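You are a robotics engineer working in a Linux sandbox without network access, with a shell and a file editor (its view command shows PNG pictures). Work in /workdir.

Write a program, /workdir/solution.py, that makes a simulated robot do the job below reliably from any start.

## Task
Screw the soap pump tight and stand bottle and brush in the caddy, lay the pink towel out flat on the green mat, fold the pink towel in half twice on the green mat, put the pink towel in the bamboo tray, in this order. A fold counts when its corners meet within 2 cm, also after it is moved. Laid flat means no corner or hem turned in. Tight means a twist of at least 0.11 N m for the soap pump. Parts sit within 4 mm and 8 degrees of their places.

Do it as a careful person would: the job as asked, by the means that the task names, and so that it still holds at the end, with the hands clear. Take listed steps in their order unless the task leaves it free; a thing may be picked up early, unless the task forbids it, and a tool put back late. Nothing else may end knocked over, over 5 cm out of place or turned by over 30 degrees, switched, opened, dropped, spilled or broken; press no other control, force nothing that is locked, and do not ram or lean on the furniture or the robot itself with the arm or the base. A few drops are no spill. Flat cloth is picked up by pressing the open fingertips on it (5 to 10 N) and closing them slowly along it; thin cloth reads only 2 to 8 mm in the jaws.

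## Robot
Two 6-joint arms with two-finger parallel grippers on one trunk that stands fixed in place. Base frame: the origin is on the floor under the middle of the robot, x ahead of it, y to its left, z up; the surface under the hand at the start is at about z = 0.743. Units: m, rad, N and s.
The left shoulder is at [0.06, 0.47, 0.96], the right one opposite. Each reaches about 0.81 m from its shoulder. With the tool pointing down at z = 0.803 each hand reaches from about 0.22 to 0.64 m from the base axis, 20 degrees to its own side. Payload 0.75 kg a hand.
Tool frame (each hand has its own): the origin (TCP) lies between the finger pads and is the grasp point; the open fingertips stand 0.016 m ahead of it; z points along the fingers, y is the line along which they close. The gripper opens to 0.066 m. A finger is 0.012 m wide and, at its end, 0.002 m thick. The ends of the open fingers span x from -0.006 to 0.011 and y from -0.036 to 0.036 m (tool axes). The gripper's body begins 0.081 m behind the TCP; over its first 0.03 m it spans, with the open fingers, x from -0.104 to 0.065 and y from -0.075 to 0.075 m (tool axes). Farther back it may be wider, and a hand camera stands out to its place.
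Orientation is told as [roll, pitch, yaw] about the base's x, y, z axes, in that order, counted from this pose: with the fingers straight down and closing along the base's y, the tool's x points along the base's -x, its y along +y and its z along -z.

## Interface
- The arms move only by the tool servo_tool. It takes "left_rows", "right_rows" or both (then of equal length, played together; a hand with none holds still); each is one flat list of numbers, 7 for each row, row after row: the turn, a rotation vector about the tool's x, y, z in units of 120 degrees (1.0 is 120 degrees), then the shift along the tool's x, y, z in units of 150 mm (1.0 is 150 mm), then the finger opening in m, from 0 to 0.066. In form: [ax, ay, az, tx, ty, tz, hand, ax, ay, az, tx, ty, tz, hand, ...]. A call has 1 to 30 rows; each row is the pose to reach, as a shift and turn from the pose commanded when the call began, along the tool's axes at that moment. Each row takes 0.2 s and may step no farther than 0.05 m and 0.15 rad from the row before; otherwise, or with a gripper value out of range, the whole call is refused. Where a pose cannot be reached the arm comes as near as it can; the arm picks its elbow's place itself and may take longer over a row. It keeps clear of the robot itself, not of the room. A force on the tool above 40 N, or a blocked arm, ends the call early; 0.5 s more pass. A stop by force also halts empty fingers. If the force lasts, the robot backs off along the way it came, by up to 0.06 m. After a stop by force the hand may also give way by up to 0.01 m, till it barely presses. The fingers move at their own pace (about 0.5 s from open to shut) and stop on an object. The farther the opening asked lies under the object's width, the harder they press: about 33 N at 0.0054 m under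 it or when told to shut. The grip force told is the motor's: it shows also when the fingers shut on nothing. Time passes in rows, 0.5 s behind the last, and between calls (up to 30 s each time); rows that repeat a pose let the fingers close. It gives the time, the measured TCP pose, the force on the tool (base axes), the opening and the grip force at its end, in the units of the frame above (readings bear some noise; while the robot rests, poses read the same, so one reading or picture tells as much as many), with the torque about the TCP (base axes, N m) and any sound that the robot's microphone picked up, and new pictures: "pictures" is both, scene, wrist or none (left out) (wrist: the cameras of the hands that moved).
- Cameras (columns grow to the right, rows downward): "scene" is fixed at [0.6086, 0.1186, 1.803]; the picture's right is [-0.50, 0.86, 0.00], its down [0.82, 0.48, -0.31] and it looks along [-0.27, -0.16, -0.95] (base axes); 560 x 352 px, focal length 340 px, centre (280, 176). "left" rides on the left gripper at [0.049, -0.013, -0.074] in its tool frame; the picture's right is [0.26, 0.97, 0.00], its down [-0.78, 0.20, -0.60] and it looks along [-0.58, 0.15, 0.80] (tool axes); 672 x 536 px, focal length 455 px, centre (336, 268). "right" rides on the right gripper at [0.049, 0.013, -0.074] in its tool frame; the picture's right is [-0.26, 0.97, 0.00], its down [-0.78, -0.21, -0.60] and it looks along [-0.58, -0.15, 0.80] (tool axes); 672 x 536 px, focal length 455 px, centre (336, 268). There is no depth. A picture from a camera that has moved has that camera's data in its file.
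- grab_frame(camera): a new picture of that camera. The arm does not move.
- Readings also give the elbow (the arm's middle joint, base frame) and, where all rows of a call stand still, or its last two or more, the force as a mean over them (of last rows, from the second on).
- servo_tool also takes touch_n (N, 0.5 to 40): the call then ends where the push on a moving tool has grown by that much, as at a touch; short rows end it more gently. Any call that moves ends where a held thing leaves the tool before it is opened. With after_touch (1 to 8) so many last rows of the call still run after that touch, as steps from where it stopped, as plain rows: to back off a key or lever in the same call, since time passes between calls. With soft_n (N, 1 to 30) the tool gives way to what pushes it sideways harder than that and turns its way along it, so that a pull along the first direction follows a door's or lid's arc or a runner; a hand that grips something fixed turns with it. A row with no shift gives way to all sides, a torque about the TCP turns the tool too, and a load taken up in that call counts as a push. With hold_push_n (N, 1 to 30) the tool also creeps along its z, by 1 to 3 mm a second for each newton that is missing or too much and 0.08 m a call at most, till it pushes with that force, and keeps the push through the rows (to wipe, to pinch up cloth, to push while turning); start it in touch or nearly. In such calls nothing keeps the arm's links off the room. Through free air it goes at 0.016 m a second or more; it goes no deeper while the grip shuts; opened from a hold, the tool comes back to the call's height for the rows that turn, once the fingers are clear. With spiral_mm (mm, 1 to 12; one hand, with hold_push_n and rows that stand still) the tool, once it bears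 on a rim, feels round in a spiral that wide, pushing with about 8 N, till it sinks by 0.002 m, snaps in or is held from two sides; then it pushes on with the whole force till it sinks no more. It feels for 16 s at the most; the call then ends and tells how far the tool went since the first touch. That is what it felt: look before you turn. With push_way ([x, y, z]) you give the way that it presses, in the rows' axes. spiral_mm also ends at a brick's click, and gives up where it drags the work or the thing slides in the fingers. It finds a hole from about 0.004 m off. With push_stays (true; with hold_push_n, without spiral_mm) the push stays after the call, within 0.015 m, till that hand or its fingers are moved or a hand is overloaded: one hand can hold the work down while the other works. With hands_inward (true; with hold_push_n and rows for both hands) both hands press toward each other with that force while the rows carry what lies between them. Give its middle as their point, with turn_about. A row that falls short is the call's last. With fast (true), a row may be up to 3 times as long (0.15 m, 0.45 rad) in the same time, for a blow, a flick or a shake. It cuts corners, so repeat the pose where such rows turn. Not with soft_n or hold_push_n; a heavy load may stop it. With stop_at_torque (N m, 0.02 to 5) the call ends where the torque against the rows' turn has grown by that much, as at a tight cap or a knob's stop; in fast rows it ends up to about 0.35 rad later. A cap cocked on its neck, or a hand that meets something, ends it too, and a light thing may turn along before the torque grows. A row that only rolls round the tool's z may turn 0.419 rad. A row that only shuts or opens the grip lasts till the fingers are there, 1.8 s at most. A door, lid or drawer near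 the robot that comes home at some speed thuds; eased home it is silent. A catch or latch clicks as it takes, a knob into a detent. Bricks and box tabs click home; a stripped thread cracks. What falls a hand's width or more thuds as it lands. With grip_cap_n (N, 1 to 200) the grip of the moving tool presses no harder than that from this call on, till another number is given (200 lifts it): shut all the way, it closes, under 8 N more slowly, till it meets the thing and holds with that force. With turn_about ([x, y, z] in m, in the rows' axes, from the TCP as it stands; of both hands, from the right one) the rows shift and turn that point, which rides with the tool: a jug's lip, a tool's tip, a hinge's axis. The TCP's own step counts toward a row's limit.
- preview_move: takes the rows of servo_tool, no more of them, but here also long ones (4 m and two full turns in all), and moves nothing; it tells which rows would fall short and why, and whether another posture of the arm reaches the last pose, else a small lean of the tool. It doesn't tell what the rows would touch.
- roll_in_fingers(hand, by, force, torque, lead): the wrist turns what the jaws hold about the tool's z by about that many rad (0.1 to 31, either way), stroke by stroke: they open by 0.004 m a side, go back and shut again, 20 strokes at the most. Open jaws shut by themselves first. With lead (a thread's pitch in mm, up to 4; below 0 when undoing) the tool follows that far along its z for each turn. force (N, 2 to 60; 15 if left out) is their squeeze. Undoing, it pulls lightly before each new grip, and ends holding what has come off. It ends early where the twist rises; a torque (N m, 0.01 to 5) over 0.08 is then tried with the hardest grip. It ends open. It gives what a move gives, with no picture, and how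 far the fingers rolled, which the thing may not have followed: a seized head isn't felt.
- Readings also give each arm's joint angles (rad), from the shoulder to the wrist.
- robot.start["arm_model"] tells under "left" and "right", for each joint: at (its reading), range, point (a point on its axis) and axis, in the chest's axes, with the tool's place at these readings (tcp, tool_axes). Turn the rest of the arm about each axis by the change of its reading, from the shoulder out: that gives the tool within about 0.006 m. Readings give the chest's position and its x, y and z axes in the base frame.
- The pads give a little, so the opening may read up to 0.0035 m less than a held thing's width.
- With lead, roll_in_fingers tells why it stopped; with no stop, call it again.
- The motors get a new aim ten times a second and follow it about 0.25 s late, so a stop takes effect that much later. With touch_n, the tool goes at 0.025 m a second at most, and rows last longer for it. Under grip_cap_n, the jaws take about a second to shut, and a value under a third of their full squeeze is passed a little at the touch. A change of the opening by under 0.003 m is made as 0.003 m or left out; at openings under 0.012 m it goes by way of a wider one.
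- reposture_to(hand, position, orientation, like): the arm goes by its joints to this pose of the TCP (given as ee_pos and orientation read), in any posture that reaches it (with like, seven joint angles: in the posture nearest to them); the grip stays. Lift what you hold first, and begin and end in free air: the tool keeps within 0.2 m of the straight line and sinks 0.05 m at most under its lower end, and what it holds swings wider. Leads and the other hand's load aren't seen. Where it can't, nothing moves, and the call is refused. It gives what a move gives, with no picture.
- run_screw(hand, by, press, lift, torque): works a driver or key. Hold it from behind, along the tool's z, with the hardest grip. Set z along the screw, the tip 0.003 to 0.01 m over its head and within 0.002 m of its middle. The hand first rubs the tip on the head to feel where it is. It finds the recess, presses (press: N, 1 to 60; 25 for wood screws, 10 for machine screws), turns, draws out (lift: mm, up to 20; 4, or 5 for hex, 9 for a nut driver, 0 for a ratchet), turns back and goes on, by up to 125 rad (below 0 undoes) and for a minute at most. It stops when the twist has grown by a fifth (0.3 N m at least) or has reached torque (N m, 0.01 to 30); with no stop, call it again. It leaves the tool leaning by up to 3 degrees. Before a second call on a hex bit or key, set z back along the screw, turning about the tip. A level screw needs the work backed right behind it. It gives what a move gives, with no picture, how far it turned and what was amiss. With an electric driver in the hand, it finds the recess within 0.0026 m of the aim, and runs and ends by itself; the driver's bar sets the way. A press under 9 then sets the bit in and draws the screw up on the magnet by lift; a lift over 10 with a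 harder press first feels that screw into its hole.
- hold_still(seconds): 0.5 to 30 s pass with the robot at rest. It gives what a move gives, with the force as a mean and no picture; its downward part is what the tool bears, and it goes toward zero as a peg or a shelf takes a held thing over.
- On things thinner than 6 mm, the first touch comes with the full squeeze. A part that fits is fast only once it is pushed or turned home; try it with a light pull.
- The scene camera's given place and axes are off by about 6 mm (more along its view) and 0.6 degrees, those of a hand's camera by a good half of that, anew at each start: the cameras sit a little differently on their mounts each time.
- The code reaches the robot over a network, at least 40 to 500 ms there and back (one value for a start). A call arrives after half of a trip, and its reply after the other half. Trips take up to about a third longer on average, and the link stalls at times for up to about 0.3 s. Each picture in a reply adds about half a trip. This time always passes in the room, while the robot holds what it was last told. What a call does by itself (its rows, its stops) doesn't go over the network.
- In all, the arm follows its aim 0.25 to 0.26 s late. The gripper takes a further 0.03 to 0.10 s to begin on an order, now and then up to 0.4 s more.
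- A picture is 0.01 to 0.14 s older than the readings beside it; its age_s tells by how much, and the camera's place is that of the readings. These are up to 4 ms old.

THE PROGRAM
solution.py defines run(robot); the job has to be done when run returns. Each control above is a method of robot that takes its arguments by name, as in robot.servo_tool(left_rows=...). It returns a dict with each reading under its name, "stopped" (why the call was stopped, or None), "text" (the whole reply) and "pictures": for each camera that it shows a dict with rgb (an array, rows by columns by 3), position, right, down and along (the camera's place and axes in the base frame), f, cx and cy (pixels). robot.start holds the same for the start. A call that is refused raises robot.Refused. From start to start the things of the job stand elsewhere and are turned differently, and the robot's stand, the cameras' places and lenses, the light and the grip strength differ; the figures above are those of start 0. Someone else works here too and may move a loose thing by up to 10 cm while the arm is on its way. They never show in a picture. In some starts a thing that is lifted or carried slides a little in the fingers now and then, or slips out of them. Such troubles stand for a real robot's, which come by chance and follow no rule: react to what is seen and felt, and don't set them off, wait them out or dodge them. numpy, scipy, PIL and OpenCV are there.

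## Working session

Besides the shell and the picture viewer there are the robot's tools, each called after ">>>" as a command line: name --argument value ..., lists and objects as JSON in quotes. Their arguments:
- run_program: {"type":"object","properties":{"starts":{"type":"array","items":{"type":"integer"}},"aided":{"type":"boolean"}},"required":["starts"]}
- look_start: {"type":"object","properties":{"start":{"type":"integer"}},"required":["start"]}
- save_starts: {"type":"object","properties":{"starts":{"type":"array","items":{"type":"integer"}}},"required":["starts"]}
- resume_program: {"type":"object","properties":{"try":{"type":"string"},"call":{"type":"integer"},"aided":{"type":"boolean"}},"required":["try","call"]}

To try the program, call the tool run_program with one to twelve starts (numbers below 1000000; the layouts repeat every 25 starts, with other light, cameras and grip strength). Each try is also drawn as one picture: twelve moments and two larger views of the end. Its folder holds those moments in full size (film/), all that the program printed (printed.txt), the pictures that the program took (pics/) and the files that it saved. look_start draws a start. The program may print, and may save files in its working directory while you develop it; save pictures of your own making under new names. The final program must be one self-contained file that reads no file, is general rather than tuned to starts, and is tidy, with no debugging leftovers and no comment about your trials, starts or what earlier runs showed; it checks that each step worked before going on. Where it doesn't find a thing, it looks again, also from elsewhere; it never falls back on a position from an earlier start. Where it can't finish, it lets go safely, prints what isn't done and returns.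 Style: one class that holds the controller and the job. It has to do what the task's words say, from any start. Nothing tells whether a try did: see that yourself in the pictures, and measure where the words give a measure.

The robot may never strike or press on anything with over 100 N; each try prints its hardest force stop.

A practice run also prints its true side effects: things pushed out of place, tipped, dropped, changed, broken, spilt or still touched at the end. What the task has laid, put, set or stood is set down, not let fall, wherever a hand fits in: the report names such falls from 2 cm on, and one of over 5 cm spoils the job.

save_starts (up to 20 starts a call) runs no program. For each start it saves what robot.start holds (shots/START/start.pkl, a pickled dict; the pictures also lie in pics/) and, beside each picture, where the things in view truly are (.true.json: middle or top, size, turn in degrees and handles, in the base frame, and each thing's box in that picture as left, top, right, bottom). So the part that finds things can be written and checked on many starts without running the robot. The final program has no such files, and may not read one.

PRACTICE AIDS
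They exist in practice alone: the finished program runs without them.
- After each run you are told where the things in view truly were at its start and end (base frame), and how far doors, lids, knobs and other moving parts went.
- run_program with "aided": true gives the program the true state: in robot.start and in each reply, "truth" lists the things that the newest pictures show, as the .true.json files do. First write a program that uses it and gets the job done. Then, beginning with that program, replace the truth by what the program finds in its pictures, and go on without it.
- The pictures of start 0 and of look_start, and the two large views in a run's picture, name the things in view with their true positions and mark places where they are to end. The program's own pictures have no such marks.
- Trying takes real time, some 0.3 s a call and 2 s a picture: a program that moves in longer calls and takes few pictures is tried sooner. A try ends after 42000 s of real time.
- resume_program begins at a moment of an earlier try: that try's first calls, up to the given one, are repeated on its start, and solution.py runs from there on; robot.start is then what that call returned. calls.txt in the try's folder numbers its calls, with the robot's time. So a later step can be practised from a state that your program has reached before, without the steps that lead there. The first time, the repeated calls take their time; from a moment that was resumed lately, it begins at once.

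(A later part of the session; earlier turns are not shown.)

```bash
cd /workdir/dev; ls; wc -l src/*; cat build.sh; cat ed.py; cat exp/all1.py; cat devbase.py
```

```text
__pycache__
base.py
build.sh
cal
cal_poses.pkl
calib.py
cs
design.py
devbase.py
ed.py
exp
final.py
fing.py
gen_cal.py
kin.py
lib.py
m1.png
m2.png
mock.py
mont.py
old_towel.py
old_towel5.py
old_towel6.py
pk.py
src
strip.py
t1.py
t2.py
t3.py
t4.py
t5.py
   302 src/a_head.py
   239 src/b_things.py
   160 src/c_cloth.py
   336 src/j_motion.py
   447 src/m_things.py
   524 src/p_towel.py
     4 src/z_run.py
  2012 total
#!/bin/bash
# build.sh [experiment]  -> solution.py
cd /workdir/dev
for f in /workdir/runs/*/cal_*.pkl; do [ -f "$f" ] && cp -n "$f" cal/$(basename $f | sed 's/^cal_//'); done
cat src/[a-y]_*.py > lib.py
cat lib.py src/z_run.py | python3 strip.py > final.py
if [ -n "$1" ]; then cat lib.py devbase.py exp/$1.py > ../solution.py; else cp final.py ../solution.py; fi
python3 -m py_compile final.py ../solution.py && echo built $1 $(date)
def sub(f,*pairs):
    s=open(f).read()
    for a,b in pairs:
        assert a in s,(f,a)
        s=s.replace(a,b)
    open(f,'w').write(s)
def between(f,a,b,new):
    s=open(f).read(); i=s.index(a); k=s.index(b,i+1) if b else len(s)
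    open(f,'w').write(s[:i]+new+s[k:])
def run(robot):
    j=Dev(robot); j.cap=7000
    j.how=[(0.,200),(-.28,200),(0.,10),(-.28,10)][j.variant%4]; j.say('STACK',j.how)
    try: j.work()
    except TimeUp: j.say('TIMEUP')
# ======================= development only =======================
import pickle, time, os, sys
np.set_printoptions(precision=4,suppress=True,linewidth=170)
def mm(v): return np.round(np.asarray(v)*1000,1)
OPTIONS={}
class TimeUp(BaseException): pass
class Dev(Job):
    cap=4500; cycle=0
    def __init__(self,robot):
        self.resumed=robot.start['time_s']>0.5
        self.t0=time.time(); self.lags=[]; self.views=[]; self.verbose=False
        if self.resumed:
            s0=pickle.load(open('/workdir/shots/0/start.pkl','rb')); real=robot.start
            robot.start={**s0,**real,'pictures':s0['pictures'],'arm_model':s0['arm_model']}
        super().__init__(robot)
        try: self.variant=int(os.getcwd().split('start')[-1])
        except Exception: self.variant=0
        self.key='%.4f_%.4f_%.1f'%(robot.start['left_ee_pos'][0],robot.start['right_ee_pos'][1],robot.start['pictures'].get('scene',{}).get('f',0))
        self.truths={t['name']:t for t in robot.start.get('truth',[])}
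    def say(self,*a):
        with open('log.txt','a') as f: print('[%5.1f]'%self.reading['time_s'],*a,file=f)
        if a and str(a[0]).isupper() and a[0]!='TOWEL': print('[%5.1f r%4.0f]'%(self.reading['time_s'],time.time()-self.t0),*a,flush=True)
    def truth(self,name,cam='scene'):
        if cam: self.look(cam)
        return self.truths.get(name)
    def look(self,name):
        v=super().look(name)
        for t in self.reading.get('truth',[]): self.truths[t['name']]=t
        d={k:w for k,w in vars(v).items() if k!='rgb'}; d['t']=self.reading['time_s']; d['truth']=self.reading.get('truth'); d['n']=len(self.views)
        d['pose']={h:self.pose(h) for h in HANDS}; d['white']=self.white.get(name); d['mat']=self.mat; d['width']={h:self.width(h) for h in HANDS}
        os.makedirs('v',exist_ok=True); cv2.imwrite('v/%03d_%s.png'%(d['n'],name),v.rgb[...,::-1]); self.views.append(d); v.n=d['n']
        pickle.dump(self.views,open('views.pkl','wb')); return v
    def follow(self,paths,openings=None,free=True,**o):
        if time.time()-self.t0>self.cap: raise TimeUp()
        before={h:self.read_joints(h) for h in paths}
        s=super().follow(paths,openings,free,**o)
        for h in paths:
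            a=self.arm[h]
            if not s and not o and free: self.lags.append((h,before[h],self.read_joints(h),a.command.copy(),a.way.copy(),np.array(paths[h][-2] if len(paths[h])>1 else before[h])-paths[h][-1]))
            if self.verbose or s: self.say(h,len(paths[h]),'at',mm(self.pose(h)[0]),'err',mm(self.pose(h)[0]-forward(a.links,paths[h][-1])[0]),'F',self.reading[h+'_contact_force'],'w',mm(self.width(h)),(s or '')[:200])
        return s
    def state(self,name):
        pickle.dump({k:v for k,v in vars(self).items() if k not in('variant','robot','reading','t0','views','lags','resumed')},open(name+'.pkl','wb')); self.say('state',name,'time',self.reading['time_s'])
    def restore(self,path): vars(self).update(pickle.load(open('/workdir/runs/'+path+'.pkl','rb')))
    def adopt(self,path,sync=HANDS):
        self.restore(path)
        for h in HANDS:
            a=self.arm[h]; q=self.read_joints(h); a.goal=self.joints(h); a.command=q-sag_and_friction(a.links,q)[0]; a.way=np.zeros(6); a.bias*=0
            a.opening=self.width(h) if self.width(h)>.02 else 0.
            if h in sync: self.resync(h)
    def quick(self):
        f='/workdir/dev/cal/'+self.key+'.pkl'
        if os.path.exists(f):
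            c=pickle.load(open(f,'rb')); self.mat,self.scene_error,self.white=c[:3]
            for h in HANDS:
                self.resync(h); self.arm[h].offset,self.arm[h].camera=c[3][h]; self.arm[h].goal=self.arm[h].goal+self.arm[h].offset
            self.follow({h:self.line(h,at_height(self.goal(h)[0],1.05)) for h in HANDS}); self.park(*HANDS)
        else:
            self.calibrate()
            pickle.dump((self.mat,self.scene_error,self.white,{h:(self.arm[h].offset,self.arm[h].camera) for h in HANDS}),open('cal_'+self.key+'.pkl','wb'))
        self.say('mat',self.mat)
    def tw(self):
        t=self.truth('pink towel')
        if t: self.say('TOWEL',np.int32(mm(t['own_corners'])).tolist(),t['lies_open'],t['top_z'],'tips',[np.int32(mm(self.pose(h)[0]+self.pose(h)[1]@FINGERTIP)).tolist() for h in HANDS],[float(mm(self.width(h))) for h in HANDS])
        return t
    def mark(self,name):
        t=self.truth('pink towel')
        if t: self.say('@'+name,[np.round(mm(t['own_corners']),1).tolist(),{h:mm(self.pose(h)[0]+self.pose(h)[1]@FINGERTIP).tolist() for h in HANDS},{h:float(mm(self.width(h))) for h in HANDS}])
    def true_pose(self,shape):
        t=self.truths.get({'brush':'nail brush','caddy':'stone caddy',FILLED.name:'stone caddy','tray':'bamboo tray',DISPENSER.name:'soap bottle'}.get(shape.name,shape.name))
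        return t
    def seen(self,shape,pose,quality=None,before=None):
        t=self.true_pose(shape)
        if pose is None: self.say('  see',shape.name,'NONE'); return
        c=placed(pose,np.array({'soap pump':[.0055,0,.0215],'caddy':[0,0,.017],FILLED.name:[0,0,.017],'brush':[0,0,.033],'tray':[0,0,.011]}.get(shape.name,[0,0,.054])))
        self.say('  see',shape.name,mm(pose[0]).tolist(),'tilt %.0f'%np.degrees(np.arccos(np.clip(pose[1][2,2],-1,1))),'err',t and mm(c-t['centre']).tolist(),'' if quality is None else 'q %.2f'%quality,'' if before is None else 'moved %s'%mm(pose[0]-before[0]).tolist())
    def truth_line(self,*shapes):
        if not self.truths: return
        self.look('left'); self.say('  true',*[(s.name[-5:],np.int32(mm(t['centre'])).tolist(),t['yaw'],t['tilt']) for s in shapes for t in [self.true_pose(s)] if t],'F',self.reading['left_contact_force'],'T',self.reading['left_ft_torque'])
    def option(self,name,*values):
        v=values[OPTIONS.get(name,lambda n,c:0)(self.variant,self.cycle)%len(values)]; self.say('option',name,v); return v
    def pushing(self): return self.variant%3!=2
    def tail(self):
        return ' | '.join(l for l in self.reading['text'].split('\n') if not l.startswith(('left_','right_','chest','time_s','truth')))[:500]
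    def done(self): pickle.dump(self.lags,open('lags.pkl','wb'))
    order=None
    def note_flat(self):
        t=self.truth('pink towel')
        if t:
            C=np.array(t['own_corners']); self.order=[int(np.argmax(C[:,:2]@w)) for w in ([-1,-1],[1,-1],[1,1],[-1,1])]
            self.say('FLAT',t['lies_open'],self.laid_by); self.say('order',self.order); self.mark('flat')
        self.state('flat%d'%self.cycle)
    def report(self,name):
        t=self.truth('pink towel')
        if not t or not self.order: return
        C=np.array(t['own_corners'])[self.order]; D=norm(C[:,None,:2]-C[:,:2])
        if name=='FOLD1': self.say(name,np.int32(mm([C[2]-C[3],C[1]-C[0]])).tolist())
        else: self.say(name,mm(D.max()),np.int32(mm(C-C[0])).tolist())
    def fold_long(self,*a):
        try: return super().fold_long(*a)
        finally: self.report('FOLD1'); self.state('fold1_%d'%self.cycle)
    def fold_across(self,*a):
        try: self.corner=super().fold_across(*a); return self.corner
        finally: self.report('FOLD2'); self.state('fold2_%d'%self.cycle)
    def stow(self,*a):
        try: return super().stow(*a)
        finally: self.report('TRAY')
    def trouble(self,e):
        import traceback
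        self.say('RETRY',repr(e),[f.name for f in traceback.extract_tb(e.__traceback__)][1:]); self.tw()
        if self.steps_done>=3: self.cycle+=1
    def side_looks(self,top):
        try: self.say('side'); self.watch('right',top,.22,.95,1.5)
        except RuntimeError: pass
Failure=RuntimeError
```

```bash
cd /workdir/dev; cat src/a_head.py src/b_things.py
```

```text
"""Screws the pump on the soap bottle, fills the caddy, then spreads, folds and stows the towel."""
from contextlib import suppress
from types import SimpleNamespace

import cv2
import numpy as np
from scipy.ndimage import binary_fill_holes, gaussian_filter, gaussian_filter1d, map_coordinates
from scipy.optimize import least_squares
from scipy.spatial.transform import Rotation

STEPS = ("screw the soap pump tight", "stand the bottle in the caddy", "stand the brush in the caddy",
         "lay the towel out flat", "fold the towel twice", "put the towel in the tray")
HANDS = ("left", "right")
SIDE = {"left": 1.0, "right": -1.0}
UP = np.array([0.0, 0.0, 1.0])
DOWNWARD = np.diag([-1.0, 1.0, -1.0])
OPEN = 0.066
TIP = 0.0165                # fingertips ahead of the TCP
PAD_X = 0.0025              # middle of the pads along the tool's x
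TABLE_Z, MAT_Z = 0.740, 0.743
MAT_HALF = np.array([0.185, 0.26])
TRAY_HALF = np.array([0.145, 0.105])
TOWEL = np.array([0.297, 0.435])
LAYER = 0.006               # thickness of the towel
INSET = 0.018               # of a grip from the corner of the towel
FINGERTIP = np.array([0.0035, 0.0, TIP])
PRESS = 0.005               # aiming this far under a surface presses it with about 7 N
SAFE_Z = 0.94               # above everything on the table
PLATFORM_X, PLATFORM_Z = 0.175, 0.84
BASE_RADIUS = 0.1           # kept free round each shoulder
CELL = 0.002                # of the map of the table
GRID = np.stack(np.meshgrid(np.arange(0.17, 0.87, CELL), np.arange(-0.64, 0.46, CELL), 0.0, indexing="ij"), -1)[:, :, 0]

# Straight edges of a finger as the hand's camera sees them (tool axes, y counted from the pad).
FINGER_EDGES = np.array([[[-1.25, 0.0, 16.5], [-21.7, 5.67, -40.0]],
                         [[-1.25, 0.0, 16.5], [2.8, 0.0, 16.7]],
                         [[8.42, 2.24, 16.9], [16.0, 17.8, -20.0]]]) / 1000
# Joint angles from which a hand's camera sees several edges of the mat.
SURVEY_POSTURES = np.array([[1.0, -0.3, 2.3, 0.0, 0.5, 2.0], [0.3, 0.6, 0.8, 0.9, 1.6, 1.5],
                            [1.1, -0.3, 2.3, -0.8, 1.0, 0.0], [0.0, 0.5, 1.4, 0.6, 1.9, -1.1],
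                            [0.1, -0.7, 2.5, 0.5, 0.7, -2.6]])
PARK_POSTURE = np.array([-0.5, -0.45, 1.95, 0.0, 1.55, 0.0])
# Spots on the mat that suit the arms' reach: for the bottle, and for the pump lying and standing.
BOTTLE_SPOT, LYING_SPOT, STANDING_SPOT = np.array([[0.31, 0.03, MAT_Z], [0.33, 0.195, MAT_Z], [0.45, 0.11, MAT_Z]])


# ---------------------------------------------------------------- geometry

def turn(vector):
    return cv2.Rodrigues(np.asarray(vector, float))[0]


def turn_of(matrix):
    return Rotation.from_matrix(matrix).as_rotvec()


def turn_between(first, second):
    axis = np.cross(first, second)
    return unit(axis) * np.arctan2(norm(axis), first @ second)


def resampled(rows, count):
    """So many rows in even steps along these, without the first."""
    times = np.linspace(0, len(rows) - 1, count + 1)[1:]
    return np.array([np.interp(times, np.arange(len(rows)), column) for column in rows.T]).T


def about_z(angle):
    c, s = np.cos(angle), np.sin(angle)
    return np.array([[c, -s, 0], [s, c, 0], [0, 0, 1]])


def about_y(angle):
    c, s = np.cos(angle), np.sin(angle)
    return np.array([[c, 0, s], [0, 1, 0], [-s, 0, c]])


def norm(vector):
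    return np.linalg.norm(vector, axis=-1)


def unit(vector):
    return vector / (norm(vector)[..., None] + 1e-12)


def wrap(angle, period=2 * np.pi):
    return (angle + period / 2) % period - period / 2


def heading(vector):
    return np.arctan2(vector[1], vector[0])


def level(angle):
    return np.array([np.cos(angle), np.sin(angle), 0.0])


def at_height(point, z):
    return np.array([point[0], point[1], z])


def tool_axes(yaw, lean=0.0, toward=None):
    """Fingers down and turned by yaw, then swung by lean toward a heading (default: the yaw)."""
    toward = yaw if toward is None else toward
    return turn(lean * level(toward - np.pi / 2)) @ about_z(yaw) @ DOWNWARD


def arm_links(model, chest):
    """Link lengths and joint senses of an arm, from the robot's own description."""
    points, axes, angles = np.array(model["point"]), np.array(model["axis"]), np.array(model["at"])
    upper, fore, hand = points[3] - points[1], points[5] - points[3], model["tcp"] - points[5]
    sense = np.sign([axes[0, 2], 1, 1, axes[4] @ fore, 1, axes[6] @ hand])
    bend = np.arctan2(upper @ level(angles[0] * sense[0]), upper[2]) - angles[1]
    return SimpleNamespace(shoulder=points[1] + chest, upper=norm(upper), bend=bend, fore=norm(fore),
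                           hand=norm(hand), sense=sense, limits=np.delete(model["range"], 2, 0))


def arm_points(links, joints):
    """Elbow, wrist, TCP and tool axes at these joint angles."""
    a = joints * links.sense
    waist = about_z(a[0])
    elbow = links.shoulder + links.upper * (waist @ about_y(a[1] + links.bend))[:, 2]
    forearm = waist @ about_y(a[1] + a[2])
    wrist = elbow + links.fore * forearm[:, 2]
    axes = forearm @ about_z(a[3]) @ about_y(a[4]) @ about_z(a[5])
    return elbow, wrist, wrist + links.hand * axes[:, 2], axes


def forward(links, joints):
    return arm_points(links, joints)[2:]


def inverse(links, position, axes, near, margin=0.0):
    """The joint angles nearest to `near` that give this pose; None where there are none."""
    reach = position - links.hand * axes[:, 2] - links.shoulder
    radius, span = np.hypot(reach[0], reach[1]), norm(reach)
    cosine = (links.upper ** 2 + span ** 2 - links.fore ** 2) / (2 * links.upper * span)
    if abs(cosine) > 1:
        return None
    upper = np.arctan2(radius, reach[2]) - np.arccos(cosine)
    fore = np.arctan2(radius - links.upper * np.sin(upper), reach[2] - links.upper * np.cos(upper))
    rest = (about_z(heading(reach)) @ about_y(fore)).T @ axes
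    options = []
    for flip in (1, -1):
        roll = np.arctan2(flip * rest[1, 2], flip * rest[0, 2])
        pitch = flip * np.arccos(np.clip(rest[2, 2], -1, 1))
        spin = heading(((about_z(roll) @ about_y(pitch)).T @ rest)[:, 0])
        joints = links.sense * [heading(reach), upper - links.bend, fore - upper + links.bend, roll, pitch, spin]
        if np.all(joints > links.limits[:, 0] + margin) and np.all(joints < links.limits[:, 1] - margin):
            options.append(joints)
    return min(options, key=lambda joints: norm(joints - near), default=None)


def sag_and_friction(links, joints):
    """How far each soft joint hangs from its command, and half the width of its friction band."""
    elbow, wrist, tcp, _ = arm_points(links, joints)
    out = level(joints[0] * links.sense[0])
    r_elbow, r_wrist, r_tcp = ((point - links.shoulder) @ out for point in (elbow, wrist, tcp))
    on_shoulder = 7.6 * r_elbow + 7.6 * r_wrist + 3.9 * r_tcp
    on_elbow = 7.6 * (r_wrist - r_elbow) + 3.9 * (r_tcp - r_elbow)
    sag = np.array([0, 3.4 * on_shoulder, 1.5 * on_elbow, 0, 0, 0])
    band = np.array([3, 3 + 2.2 * abs(on_shoulder), 5 + 2 * abs(on_elbow), 4, 6, 4])
    return sag / 1000, band / 1000


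# ---------------------------------------------------------------- pictures

def project(view, points):
    local = (points - view.position) @ view.axes
    return local[..., :2] / np.maximum(local[..., 2:], 1e-3) * view.f + view.centre


def rays(view, pixels):
    flat = (np.asarray(pixels, float) - view.centre) / view.f
    return np.concatenate([flat, np.ones(flat.shape[:-1] + (1,))], -1) @ view.axes.T


def on_plane(view, pixels, z):
    ray = rays(view, pixels)
    return view.position + ray * ((z - view.position[2]) / np.minimum(ray[..., 2:], -1e-3))


def shifted(view, change):
    """The view with its camera moved and turned by a small change (base axes)."""
    return SimpleNamespace(**{**vars(view), "position": view.position + change[:3],
                              "axes": turn(change[3:6]) @ view.axes})


def sample(image, pixels):
    where = [pixels[..., 1], pixels[..., 0]]
    if image.ndim == 2:
        return map_coordinates(image, where, order=1, mode="nearest")
    return np.stack([map_coordinates(plane, where, order=1, mode="nearest") for plane in np.moveaxis(image, 2, 0)], -1)


def within(image, pixels, border=2):
    return np.all((pixels >= border) & (pixels <= np.array(image.shape[1::-1]) - 1 - border), axis=-1)


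def colours(rgb, white=1.0, blur=0.8):
    """Brightness, redness and blueness (both as logarithms against green) of a picture."""
    image = (cv2.GaussianBlur(rgb.astype(np.float32), (0, 0), blur) + 2) / np.float32(white)
    return image[..., 1], np.log(image[..., 0] / image[..., 1]), np.log(image[..., 2] / image[..., 1])


def opened(mask, size):
    return cv2.morphologyEx(mask.astype(np.uint8), cv2.MORPH_OPEN, np.ones((size, size), np.uint8))


def blobs(mask, least):
    """The connected parts of a mask with at least so many pixels, the largest first."""
    count, labels, stats, _ = cv2.connectedComponentsWithStats(mask.astype(np.uint8))
    order = sorted(range(1, count), key=lambda k: -stats[k, cv2.CC_STAT_AREA])
    return [labels == k for k in order if stats[k, cv2.CC_STAT_AREA] >= least]


def outline(mask):
    contours = cv2.findContours(mask.astype(np.uint8), cv2.RETR_EXTERNAL, cv2.CHAIN_APPROX_NONE)[0]
    return max(contours, key=len)[:, 0].astype(float)


def peak_places(profiles):
    """For each row, where its highest value lies, to a fraction of a sample."""
    best = np.clip(np.argmax(profiles, 1), 1, profiles.shape[1] - 2)
    before, top, after = (profiles[np.arange(len(best)), best + k] for k in (-1, 0, 1))
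    return best + np.clip(0.5 * (before - after) / np.minimum(before - 2 * top + after, -1e-9), -1, 1)


def green_mask(rgb):
    bright, red, blue = colours(rgb, blur=1.0)
    return opened((red + blue < -0.28) & (red < -0.08) & (red > -0.55) & (blue < -0.04) & (bright > 28), 5)


def mat_border(rgb, reach):
    """Pixels on the border between the green mat and the table, and the table's colour there."""
    image = cv2.GaussianBlur(rgb.astype(np.float32), (0, 0), 1.0) + 2
    steps = np.linspace(-reach, reach, 21)
    pixels, table = [np.zeros((0, 2))], [np.zeros((0, 3))]
    for part in blobs(green_mask(rgb), 1500):
        border = gaussian_filter1d(outline(part), 3, axis=0, mode="wrap")
        normal = unit(np.roll(border, -3, 0) - np.roll(border, 3, 0))[::5, ::-1] * [-1, 1]
        lines = border[::5, None] + normal[:, None] * steps[:, None]
        seen = sample(image, lines)
        inner, outer = seen[:, :3, 0].mean(1), seen[:, -4:].mean(1)
        good = within(rgb, lines).all(1) & (outer[:, 0] > 1.6 * inner) & (outer.max(1) < 1.3 * outer.min(1))
        place = (peak_places(np.gradient(seen[..., 0], axis=1)) - 10) * reach / 10
        pixels.append((border[::5] + normal * place[:, None])[good])
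        table.append(outer[good])
    return np.vstack(pixels), np.vstack(table)


def mat_corners(mat):
    flat = np.array([[-1, -1], [1, -1], [1, 1], [-1, 1]]) * MAT_HALF @ about_z(mat[2])[:2, :2].T + mat[:2]
    return np.c_[flat, np.full(4, MAT_Z)]


def border_misfit(view, pixels, mat):
    """Distance in pixels from each border pixel to the nearest edge of the mat."""
    corners = mat_corners(mat) - view.position
    planes = np.cross(corners, np.roll(corners, -1, 0))
    misfit = rays(view, pixels) @ (planes / norm((planes @ view.axes)[:, :2])[:, None]).T * view.f
    return misfit[np.arange(len(misfit)), np.argmin(np.abs(misfit), 1)]


def finger_edges(opening):
    edges = FINGER_EDGES + [0, opening / 2, 0]
    return np.vstack([edges, edges * [1, -1, 1]])


def fit_mount(camera, image):
    """Corrects a hand camera's place in the tool frame from the open fingers' outline in a picture."""
    edges, change = finger_edges(OPEN), np.zeros(6)
    which = np.repeat(np.arange(6), [40, 8, 40] * 2)
    along = np.concatenate([np.linspace(0.1, 1, 40), np.linspace(0.3, 1.6, 8), np.linspace(0.1, 1, 40)] * 2)
    points = edges[which, 0] + (edges[which, 1] - edges[which, 0]) * along[:, None]
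    inside = np.array([[0.004, sign * (OPEN / 2 + 0.003), -0.005] for sign in np.repeat([1, -1], 3)])

    def lines(view):
        ends = project(view, edges)
        normal = unit(ends[:, 1] - ends[:, 0])[:, ::-1] * [-1, 1]
        return ends[:, 0], normal * np.sign(np.sum((ends[:, 0] - project(view, inside)) * normal, 1))[:, None]

    for reach in (50, 20, 6, 3):
        view = shifted(camera, change)
        steps = np.arange(-reach, reach + 0.1, 0.5)
        start, normal = project(view, points), lines(view)[1][which]
        across = start[:, None] + normal[:, None] * steps[:, None]
        seen = sample(image, across)
        rise = np.gradient(np.log(seen + 10) if reach > 6 else seen, axis=1)
        good = within(image, start, 8) & (seen[:, -1] > 1.3 * seen.min(1))
        found = start + normal * (peak_places(rise) * 0.5 - reach)[:, None]

        def misfit(x):
            origin, outward = lines(shifted(camera, x))
            distance = np.sum((found - origin[which]) * outward[which], 1)
            return np.r_[distance[good], x / ([0.006] * 3 + [0.008] * 3)]

        change = least_squares(misfit, change, loss="soft_l1" if reach > 6 else "cauchy",
                               f_scale=max(reach / 20, 0.5), x_scale=0.002).x
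    return shifted(camera, change)


# ---------------------------------------------------------------- the small things in pictures

def lathed(*rings, middle=(0.0, 0.0)):
    """Points of a convex round body, from rings of (radius, height) in millimetres."""
    around = np.array([level(angle) for angle in np.linspace(0, 2 * np.pi, 24, endpoint=False)])
    return np.vstack([radius * around + [*middle, height] for radius, height in rings]) / 1000


def rounded_box(half_x, half_y, radius, bottom, top, x=0.0):
    return np.vstack([lathed((radius, bottom), (radius, top), middle=(x + i * (half_x - radius), k * (half_y - radius)))
                      for i in (-1, 1) for k in (-1, 1)])


def black(bright, red, blue):
    neutral = (np.abs(red) < 0.14) & (np.abs(red + blue - 0.04) < 0.2)
    return [neutral & (bright < limit) for limit in (0.3, 0.4, 0.5, 0.62, 0.76, 0.92)]


def slate(bright, red, blue):
    neutral = (np.abs(red) < 0.16) & (np.abs(red + blue - 0.06) < 0.18)
    return [neutral & (bright * np.exp(4 * (red - blue)) < limit) for limit in (0.36, 0.45, 0.55, 0.66, 0.78, 0.92)]


def amber(bright, red, blue):
    return [(red - blue > 2 * limit) & (red > limit) & (blue < -0.03) & (bright < 0.9) for limit in (0.13, 0.2, 0.28)]


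def wooden(bright, red, blue):
    return [(red - blue > limit) & (red > 0.08) & (red < 0.34) & (red + blue < 0) & (bright > 0.45) for limit in (0.3, 0.42)]


def bamboo(bright, red, blue):
    return [(red - blue > limit) & (red > 0.05) & (red + blue < 0.05) & (bright > 0.15) for limit in (0.3, 0.42, 0.54)]


def resting(height, tilt, roll, count, period=2 * np.pi):
    """The poses in which a thing can rest on the table, turned in so many steps."""
    return [(height * UP, about_z(period * k / count) @ about_y(tilt) @ about_z(roll)) for k in range(count)]


def shape_of(name, parts, masks, contrast, poses, columns, width=0.0, bulk=(), holes=(), cover=()):
    """A thing as convex parts, with how its colour stands out and the poses in which it rests.

    Columns (middle, radius) enclose it; bulk is more of it in other colours; cover may hide the parts."""
    return SimpleNamespace(name=name, parts=parts, masks=masks, contrast=contrast, poses=poses, columns=columns,
                           width=width, bulk=list(bulk), holes=holes, cover=cover, middle=np.vstack(parts).mean(0))


SHOULDER = lathed((25, 69), (25, 78), (22.8, 85.5), (17.2, 90.5), (12, 94))
BOTTLE = shape_of("soap bottle", [SHOULDER, lathed((10, 90), (10, 108))], amber, [0.8, -1, -0.2], resting(0, 0, 0, 1),
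                  [([0, 0, 0.082], 0.026)], 0.049, [lathed((26, 0), (26, 85), (12, 108))])
DISPENSER = shape_of("soap bottle with its pump", [SHOULDER], amber, BOTTLE.contrast, BOTTLE.poses,
                     [([0, 0, 0.112], 0.028)], 0.031, BOTTLE.bulk + [lathed((17, 90), (17, 140))],
                     cover=[lathed((17, 93), (17, 116), (11, 138))])
BRUSH = shape_of("brush", [lathed((18.5, 22), (18.5, 34)), lathed((8, 36), (13.5, 48), (15, 56), (13.4, 62), (7, 66))],
                 wooden, [1, 0, -1], resting(0, 0, 0, 1), [([0, 0, 0.047], 0.02)], 0.029, [lathed((20, 0), (20, 34))])
PUMP = shape_of("soap pump", [lathed((15.7, 0), (15.7, 17), (13.5, 21)), lathed((4.5, 20), (4.5, 36)),
                              lathed((9.7, 33.7), (9.7, 42.8)), rounded_box(13.4, 3, 1, 36.8, 41.8, 13.4)],
                black, [0, -1, 0], resting(0, 0, 0, 12) + resting(0.0195, 1.79, 1.32, 18) + resting(0.0195, 1.79, -1.32, 18),
                [([0, 0, 0.012], 0.02), ([0.012, 0, 0.035], 0.016)], 0.031)
ROUND_PUMP = shape_of("pump without its nozzle", PUMP.parts[:-1], black, PUMP.contrast, [], [])
CADDY = shape_of("caddy", [rounded_box(68, 34, 12, 0, 34)], slate, [-2.2, 0, 1.2], resting(0, 0, 0, 15, np.pi),
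                 [([x, 0, -0.004], 0.04) for x in (-0.036, 0, 0.036)],
                 holes=[lathed((26, 33.5), middle=(30, 0)), lathed((20, 33.5), middle=(-36, 0))])
IN_HOLE = [lathed((26.5, 30), (26.5, 93), (17, 102), (17, 124), (11, 146), middle=(30, 0))]
FILLED = shape_of("caddy with the bottle", CADDY.parts, slate, CADDY.contrast, resting(0, 0, 0, 30),
                  CADDY.columns + [([0.03, 0, 0.12], 0.028)], bulk=IN_HOLE, holes=CADDY.holes[1:], cover=IN_HOLE)
TRAY = shape_of("tray", [rounded_box(145, 105, 4, 0, 22)], bamboo, [1, 0, -1], resting(0, 0, 0, 36, np.pi), [])
SHAPES = {shape.name: shape for shape in (CADDY, FILLED, BOTTLE, DISPENSER, BRUSH, PUMP, TRAY)}
HOLES = {DISPENSER.name: np.array([0.030, 0, 0.034]), BRUSH.name: np.array([-0.036, 0, 0.034])}
NECK = np.array([0, 0, 0.108])
SCREWED = np.array([0, 0, 0.096])   # the pump's lower rim over the bottle's foot
COLLAR_GRIP = 0.0215        # of the TCP over the pump's lower rim
# How far a fit may stray from a pose (shift and turn): seen from afar, from close by, and in the fingers.
ON_TABLE = np.array([0.008, 0.008, 0.0008, 0.003, 0.003, 0.2])
CLOSE_BY = np.array([0.008, 0.008, 0.004, 0.003, 0.003, 0.1])
IN_HAND = np.array([0.003, 0.003, 0.003, 0.006, 0.006, 0.06])


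def placed(pose, points):
    return pose[0] + points @ pose[1].T


def in_frame(frame, pose):
    return (pose[0] - frame[0]) @ frame[1], frame[1].T @ pose[1]


def compose(frame, pose):
    return placed(frame, pose[0]), frame[1] @ pose[1]


def alike(first, second, distance, angle):
    return norm(first[0] - second[0]) < distance and norm(turn_of(first[1].T @ second[1])) < angle


def gripper_points(opening):
    """Points on the fingers, the body and the camera of a gripper (tool axes)."""
    fingers = [[x, side * (opening / 2 + y), TIP - h] for h in np.arange(0, 0.095, 0.012) for side in (1, -1)
               for x in (-0.003 - 0.37 * h, 0.009 + 0.2 * h) for y in (0, 0.002 + 0.42 * h)]
    body = [[x, y, z] for x in np.linspace(-0.104, 0.065, 8) for y in np.linspace(-0.075, 0.075, 7) for z in (-0.081, -0.13)]
    return np.array(fingers + body + [[x, y, -0.062] for x in (0.04, 0.065) for y in (-0.03, 0, 0.03)])


def hulls(view, parts):
    """For each convex part, the points that make its outline in a picture, and their pixels."""
    for part in parts:
        pixels = project(view, part).astype(np.float32)
        order = cv2.convexHull(pixels, returnPoints=False)[:, 0]
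        yield part[order], pixels[order]


def silhouette(view, parts):
    mask = np.zeros(view.rgb.shape[:2], np.uint8)
    for _, pixels in hulls(view, parts):
        cv2.fillConvexPoly(mask, np.int32(np.clip(pixels, -2000, 2000) * 8), 1, shift=3)
    return mask > 0


def contour(view, parts):
    """Points along the outline of a body, and the outward direction of each in the picture."""
    shapes, points, normals = list(hulls(view, parts)), [], []
    for corners, pixels in shapes:
        corners, pixels = np.vstack([corners, corners[:1]]), np.vstack([pixels, pixels[:1]])
        steps = np.diff(pixels, axis=0)
        marks = np.r_[0, np.cumsum(norm(steps))]
        along = np.arange(0.5, marks[-1], max(2.5, marks[-1] / 120))
        edge = np.searchsorted(marks, along) - 1
        spots = corners[edge] + (corners[edge + 1] - corners[edge]) * ((along - marks[edge]) / norm(steps)[edge])[:, None]
        outward = unit(steps[edge])[:, ::-1] * [1, -1]
        free = [all(cv2.pointPolygonTest(hull, tuple(pixel), False) < 0 for _, hull in shapes)
                for pixel in project(view, spots) + 2 * outward]
        points.append(spots[free])
        normals.append(outward[free])
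    return np.vstack(points), np.vstack(normals)


def fit_outline(view, shape, pose, spread, hidden=False, reach=0.008):
    """Moves a shape's pose until its outline lies on the edges in a picture.

    Returns the pose and the share of the visible outline that met an edge."""
    image = np.log(cv2.GaussianBlur(view.rgb.astype(np.float32), (0, 0), 0.8) + 8) @ np.float32(shape.contrast)
    hidden = (finger_mask(view) | hidden | silhouette(view, [placed(pose, part) for part in shape.cover])).astype(np.float32)
    centre, axes, change = placed(pose, shape.middle), pose[1], np.zeros(6)

    def moved(x):
        turned = turn(x[3:]) @ axes
        return centre + x[:3] - turned @ shape.middle, turned

    for reach in np.maximum(np.array([reach, reach / 2, 0.002, 0.001]) * view.f / norm(centre - view.position), 2):
        groups = [shape.parts] + [[hole] for hole in shape.holes]
        points, normals = map(np.vstack, zip(*(contour(view, [placed(pose, part) for part in group]) for group in groups)))
        pixels, steps = project(view, points), np.arange(-reach - 1, reach + 1.1, 0.5)
        across = pixels[:, None] + normals[:, None] * steps[:, None]
        fall = -(np.gradient(sample(image, across), axis=1) * (sample(hidden, across) == 0))[:, 1:-1]
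        visible = within(image, pixels, 4) & (sample(hidden, pixels) == 0)
        good = visible & (fall.max(1) > 0.015)
        found = pixels + normals * (steps[1] + 0.5 * peak_places(fall))[:, None]
        local = (points - pose[0]) @ pose[1]

        def misfit(x):
            return np.sum((project(view, placed(moved(x), local)) - found) * normals, 1)[good]

        def robust(x):
            values = 3 * misfit(x) / reach
            return np.r_[5 * x / spread, np.sign(values) * reach / 3 * np.sqrt(np.log1p(values ** 2))]

        change = least_squares(robust, change, x_scale=spread, max_nfev=12).x
        pose = moved(change)
    return pose, np.sum(np.abs(misfit(change)) < reach) / max(visible.sum(), 0.3 * len(points))


def ground_height(mat, point):
    return MAT_Z if np.all(np.abs(((point - at_height(mat, 0)) @ about_z(mat[2]))[:2]) < MAT_HALF) else TABLE_Z


def centroid(mask):
    moments = cv2.moments(mask.view(np.uint8), True)
    return np.array([moments["m10"], moments["m01"]]) / max(moments["m00"], 1)


def showing(view, shape, pose):
    """The pixels in which a thing shows its own colour."""
    parts, cover = (silhouette(view, [placed(pose, part) for part in group]) for group in (shape.parts, shape.cover))
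    return parts & ~cover


def match_blob(view, shape, blob, visible, mat):
    """The resting poses that put a thing's silhouette on a blob, each after its overlap with it."""
    middle, pixel, area = shape.middle, centroid(blob), np.count_nonzero(blob)
    options = []
    for origin, axes in shape.poses:
        height = placed((origin, axes), middle)[2]
        height += ground_height(mat, on_plane(view, pixel, TABLE_Z + height))
        spot = on_plane(view, pixel, height)
        drawn = showing(view, shape, (spot - axes @ middle, axes)) & visible
        if not (0.2 < spot[0] < 0.84 and (-0.6 if shape is TRAY else -0.27) < spot[1] < 0.62 and 0.4 < np.count_nonzero(drawn) / area < 2.5):
            break
        pose = on_plane(view, 2 * pixel - centroid(drawn), height) - axes @ middle, axes
        drawn = showing(view, shape, pose) & visible
        options.append((np.count_nonzero(drawn & blob) / np.count_nonzero(drawn | blob), pose))
    return options


def find(view, shape, mat, hidden=False):
    """The pose of a thing that rests on the table in a picture, or None."""
    visible, options = ~(finger_mask(view) | hidden), []
    bright, red, blue = colours(view.rgb, view.white, 0.7)
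    for mask in shape.masks(bright, red, blue):
        for blob in blobs(opened(mask & visible, 3 if view.name == "scene" else 5), 25)[:12]:
            blob = silhouette_of(blob)
            if shape.masks is not amber or np.median(red[blob]) > 0.3:
                options += match_blob(view, shape, blob, visible, mat)
    ranked, options = sorted(options, key=lambda option: -option[0]), []
    for overlap, pose in ranked:
        if overlap > 0.55 and len(options) < 4 and not any(alike(pose, other, 0.004, 0.4) for _, other in options):
            options.append((overlap, pose))
    if shape is CADDY:
        options += [(overlap, (pose[0], pose[1] @ about_z(np.pi))) for overlap, pose in options]
    fits = [(overlap, *fit_outline(view, shape, pose, ON_TABLE, hidden)) for overlap, pose in options]
    _, pose, quality = max(fits, key=lambda fit: fit[0] + 2 * fit[2], default=(0, None, 0))
    return pose if quality > 0.6 else None


def silhouette_of(blob):
    return cv2.fillPoly(np.zeros(blob.shape, np.uint8), [np.int32(outline(blob))], 1) > 0


def facing_nozzle(view, foot):
    """The axes of an upright pump, from where the colour of its head reaches out beyond its round parts."""
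    foot = fit_outline(view, ROUND_PUMP, (foot, np.eye(3)), CLOSE_BY / 2, reach=0.004)[0][0]
    bright, red, blue = colours(view.rgb, view.white)
    image = np.dstack([np.log(bright), 4 * red, 4 * blue])
    difference = image - np.median(sample(image, project(view, foot + lathed((5, 42.8)))), 0)
    body = silhouette(view, [foot + part * [1.13, 1.13, 1] for part in ROUND_PUMP.parts + [lathed((15.7, -4), (15.7, 0))]])
    likeness = np.clip(0.6 - norm(np.maximum(difference, [0, -9, -9])), -0.1, 0.3) * ~(finger_mask(view) | body)
    frames = [about_z(angle) for angle in np.radians(np.arange(0, 360, 8))]
    scores = [likeness[silhouette(view, [placed((foot, axes), PUMP.parts[-1])])].sum() for axes in frames]
    return frames[np.argmax(gaussian_filter1d(scores, 1.0, mode="wrap"))]
```

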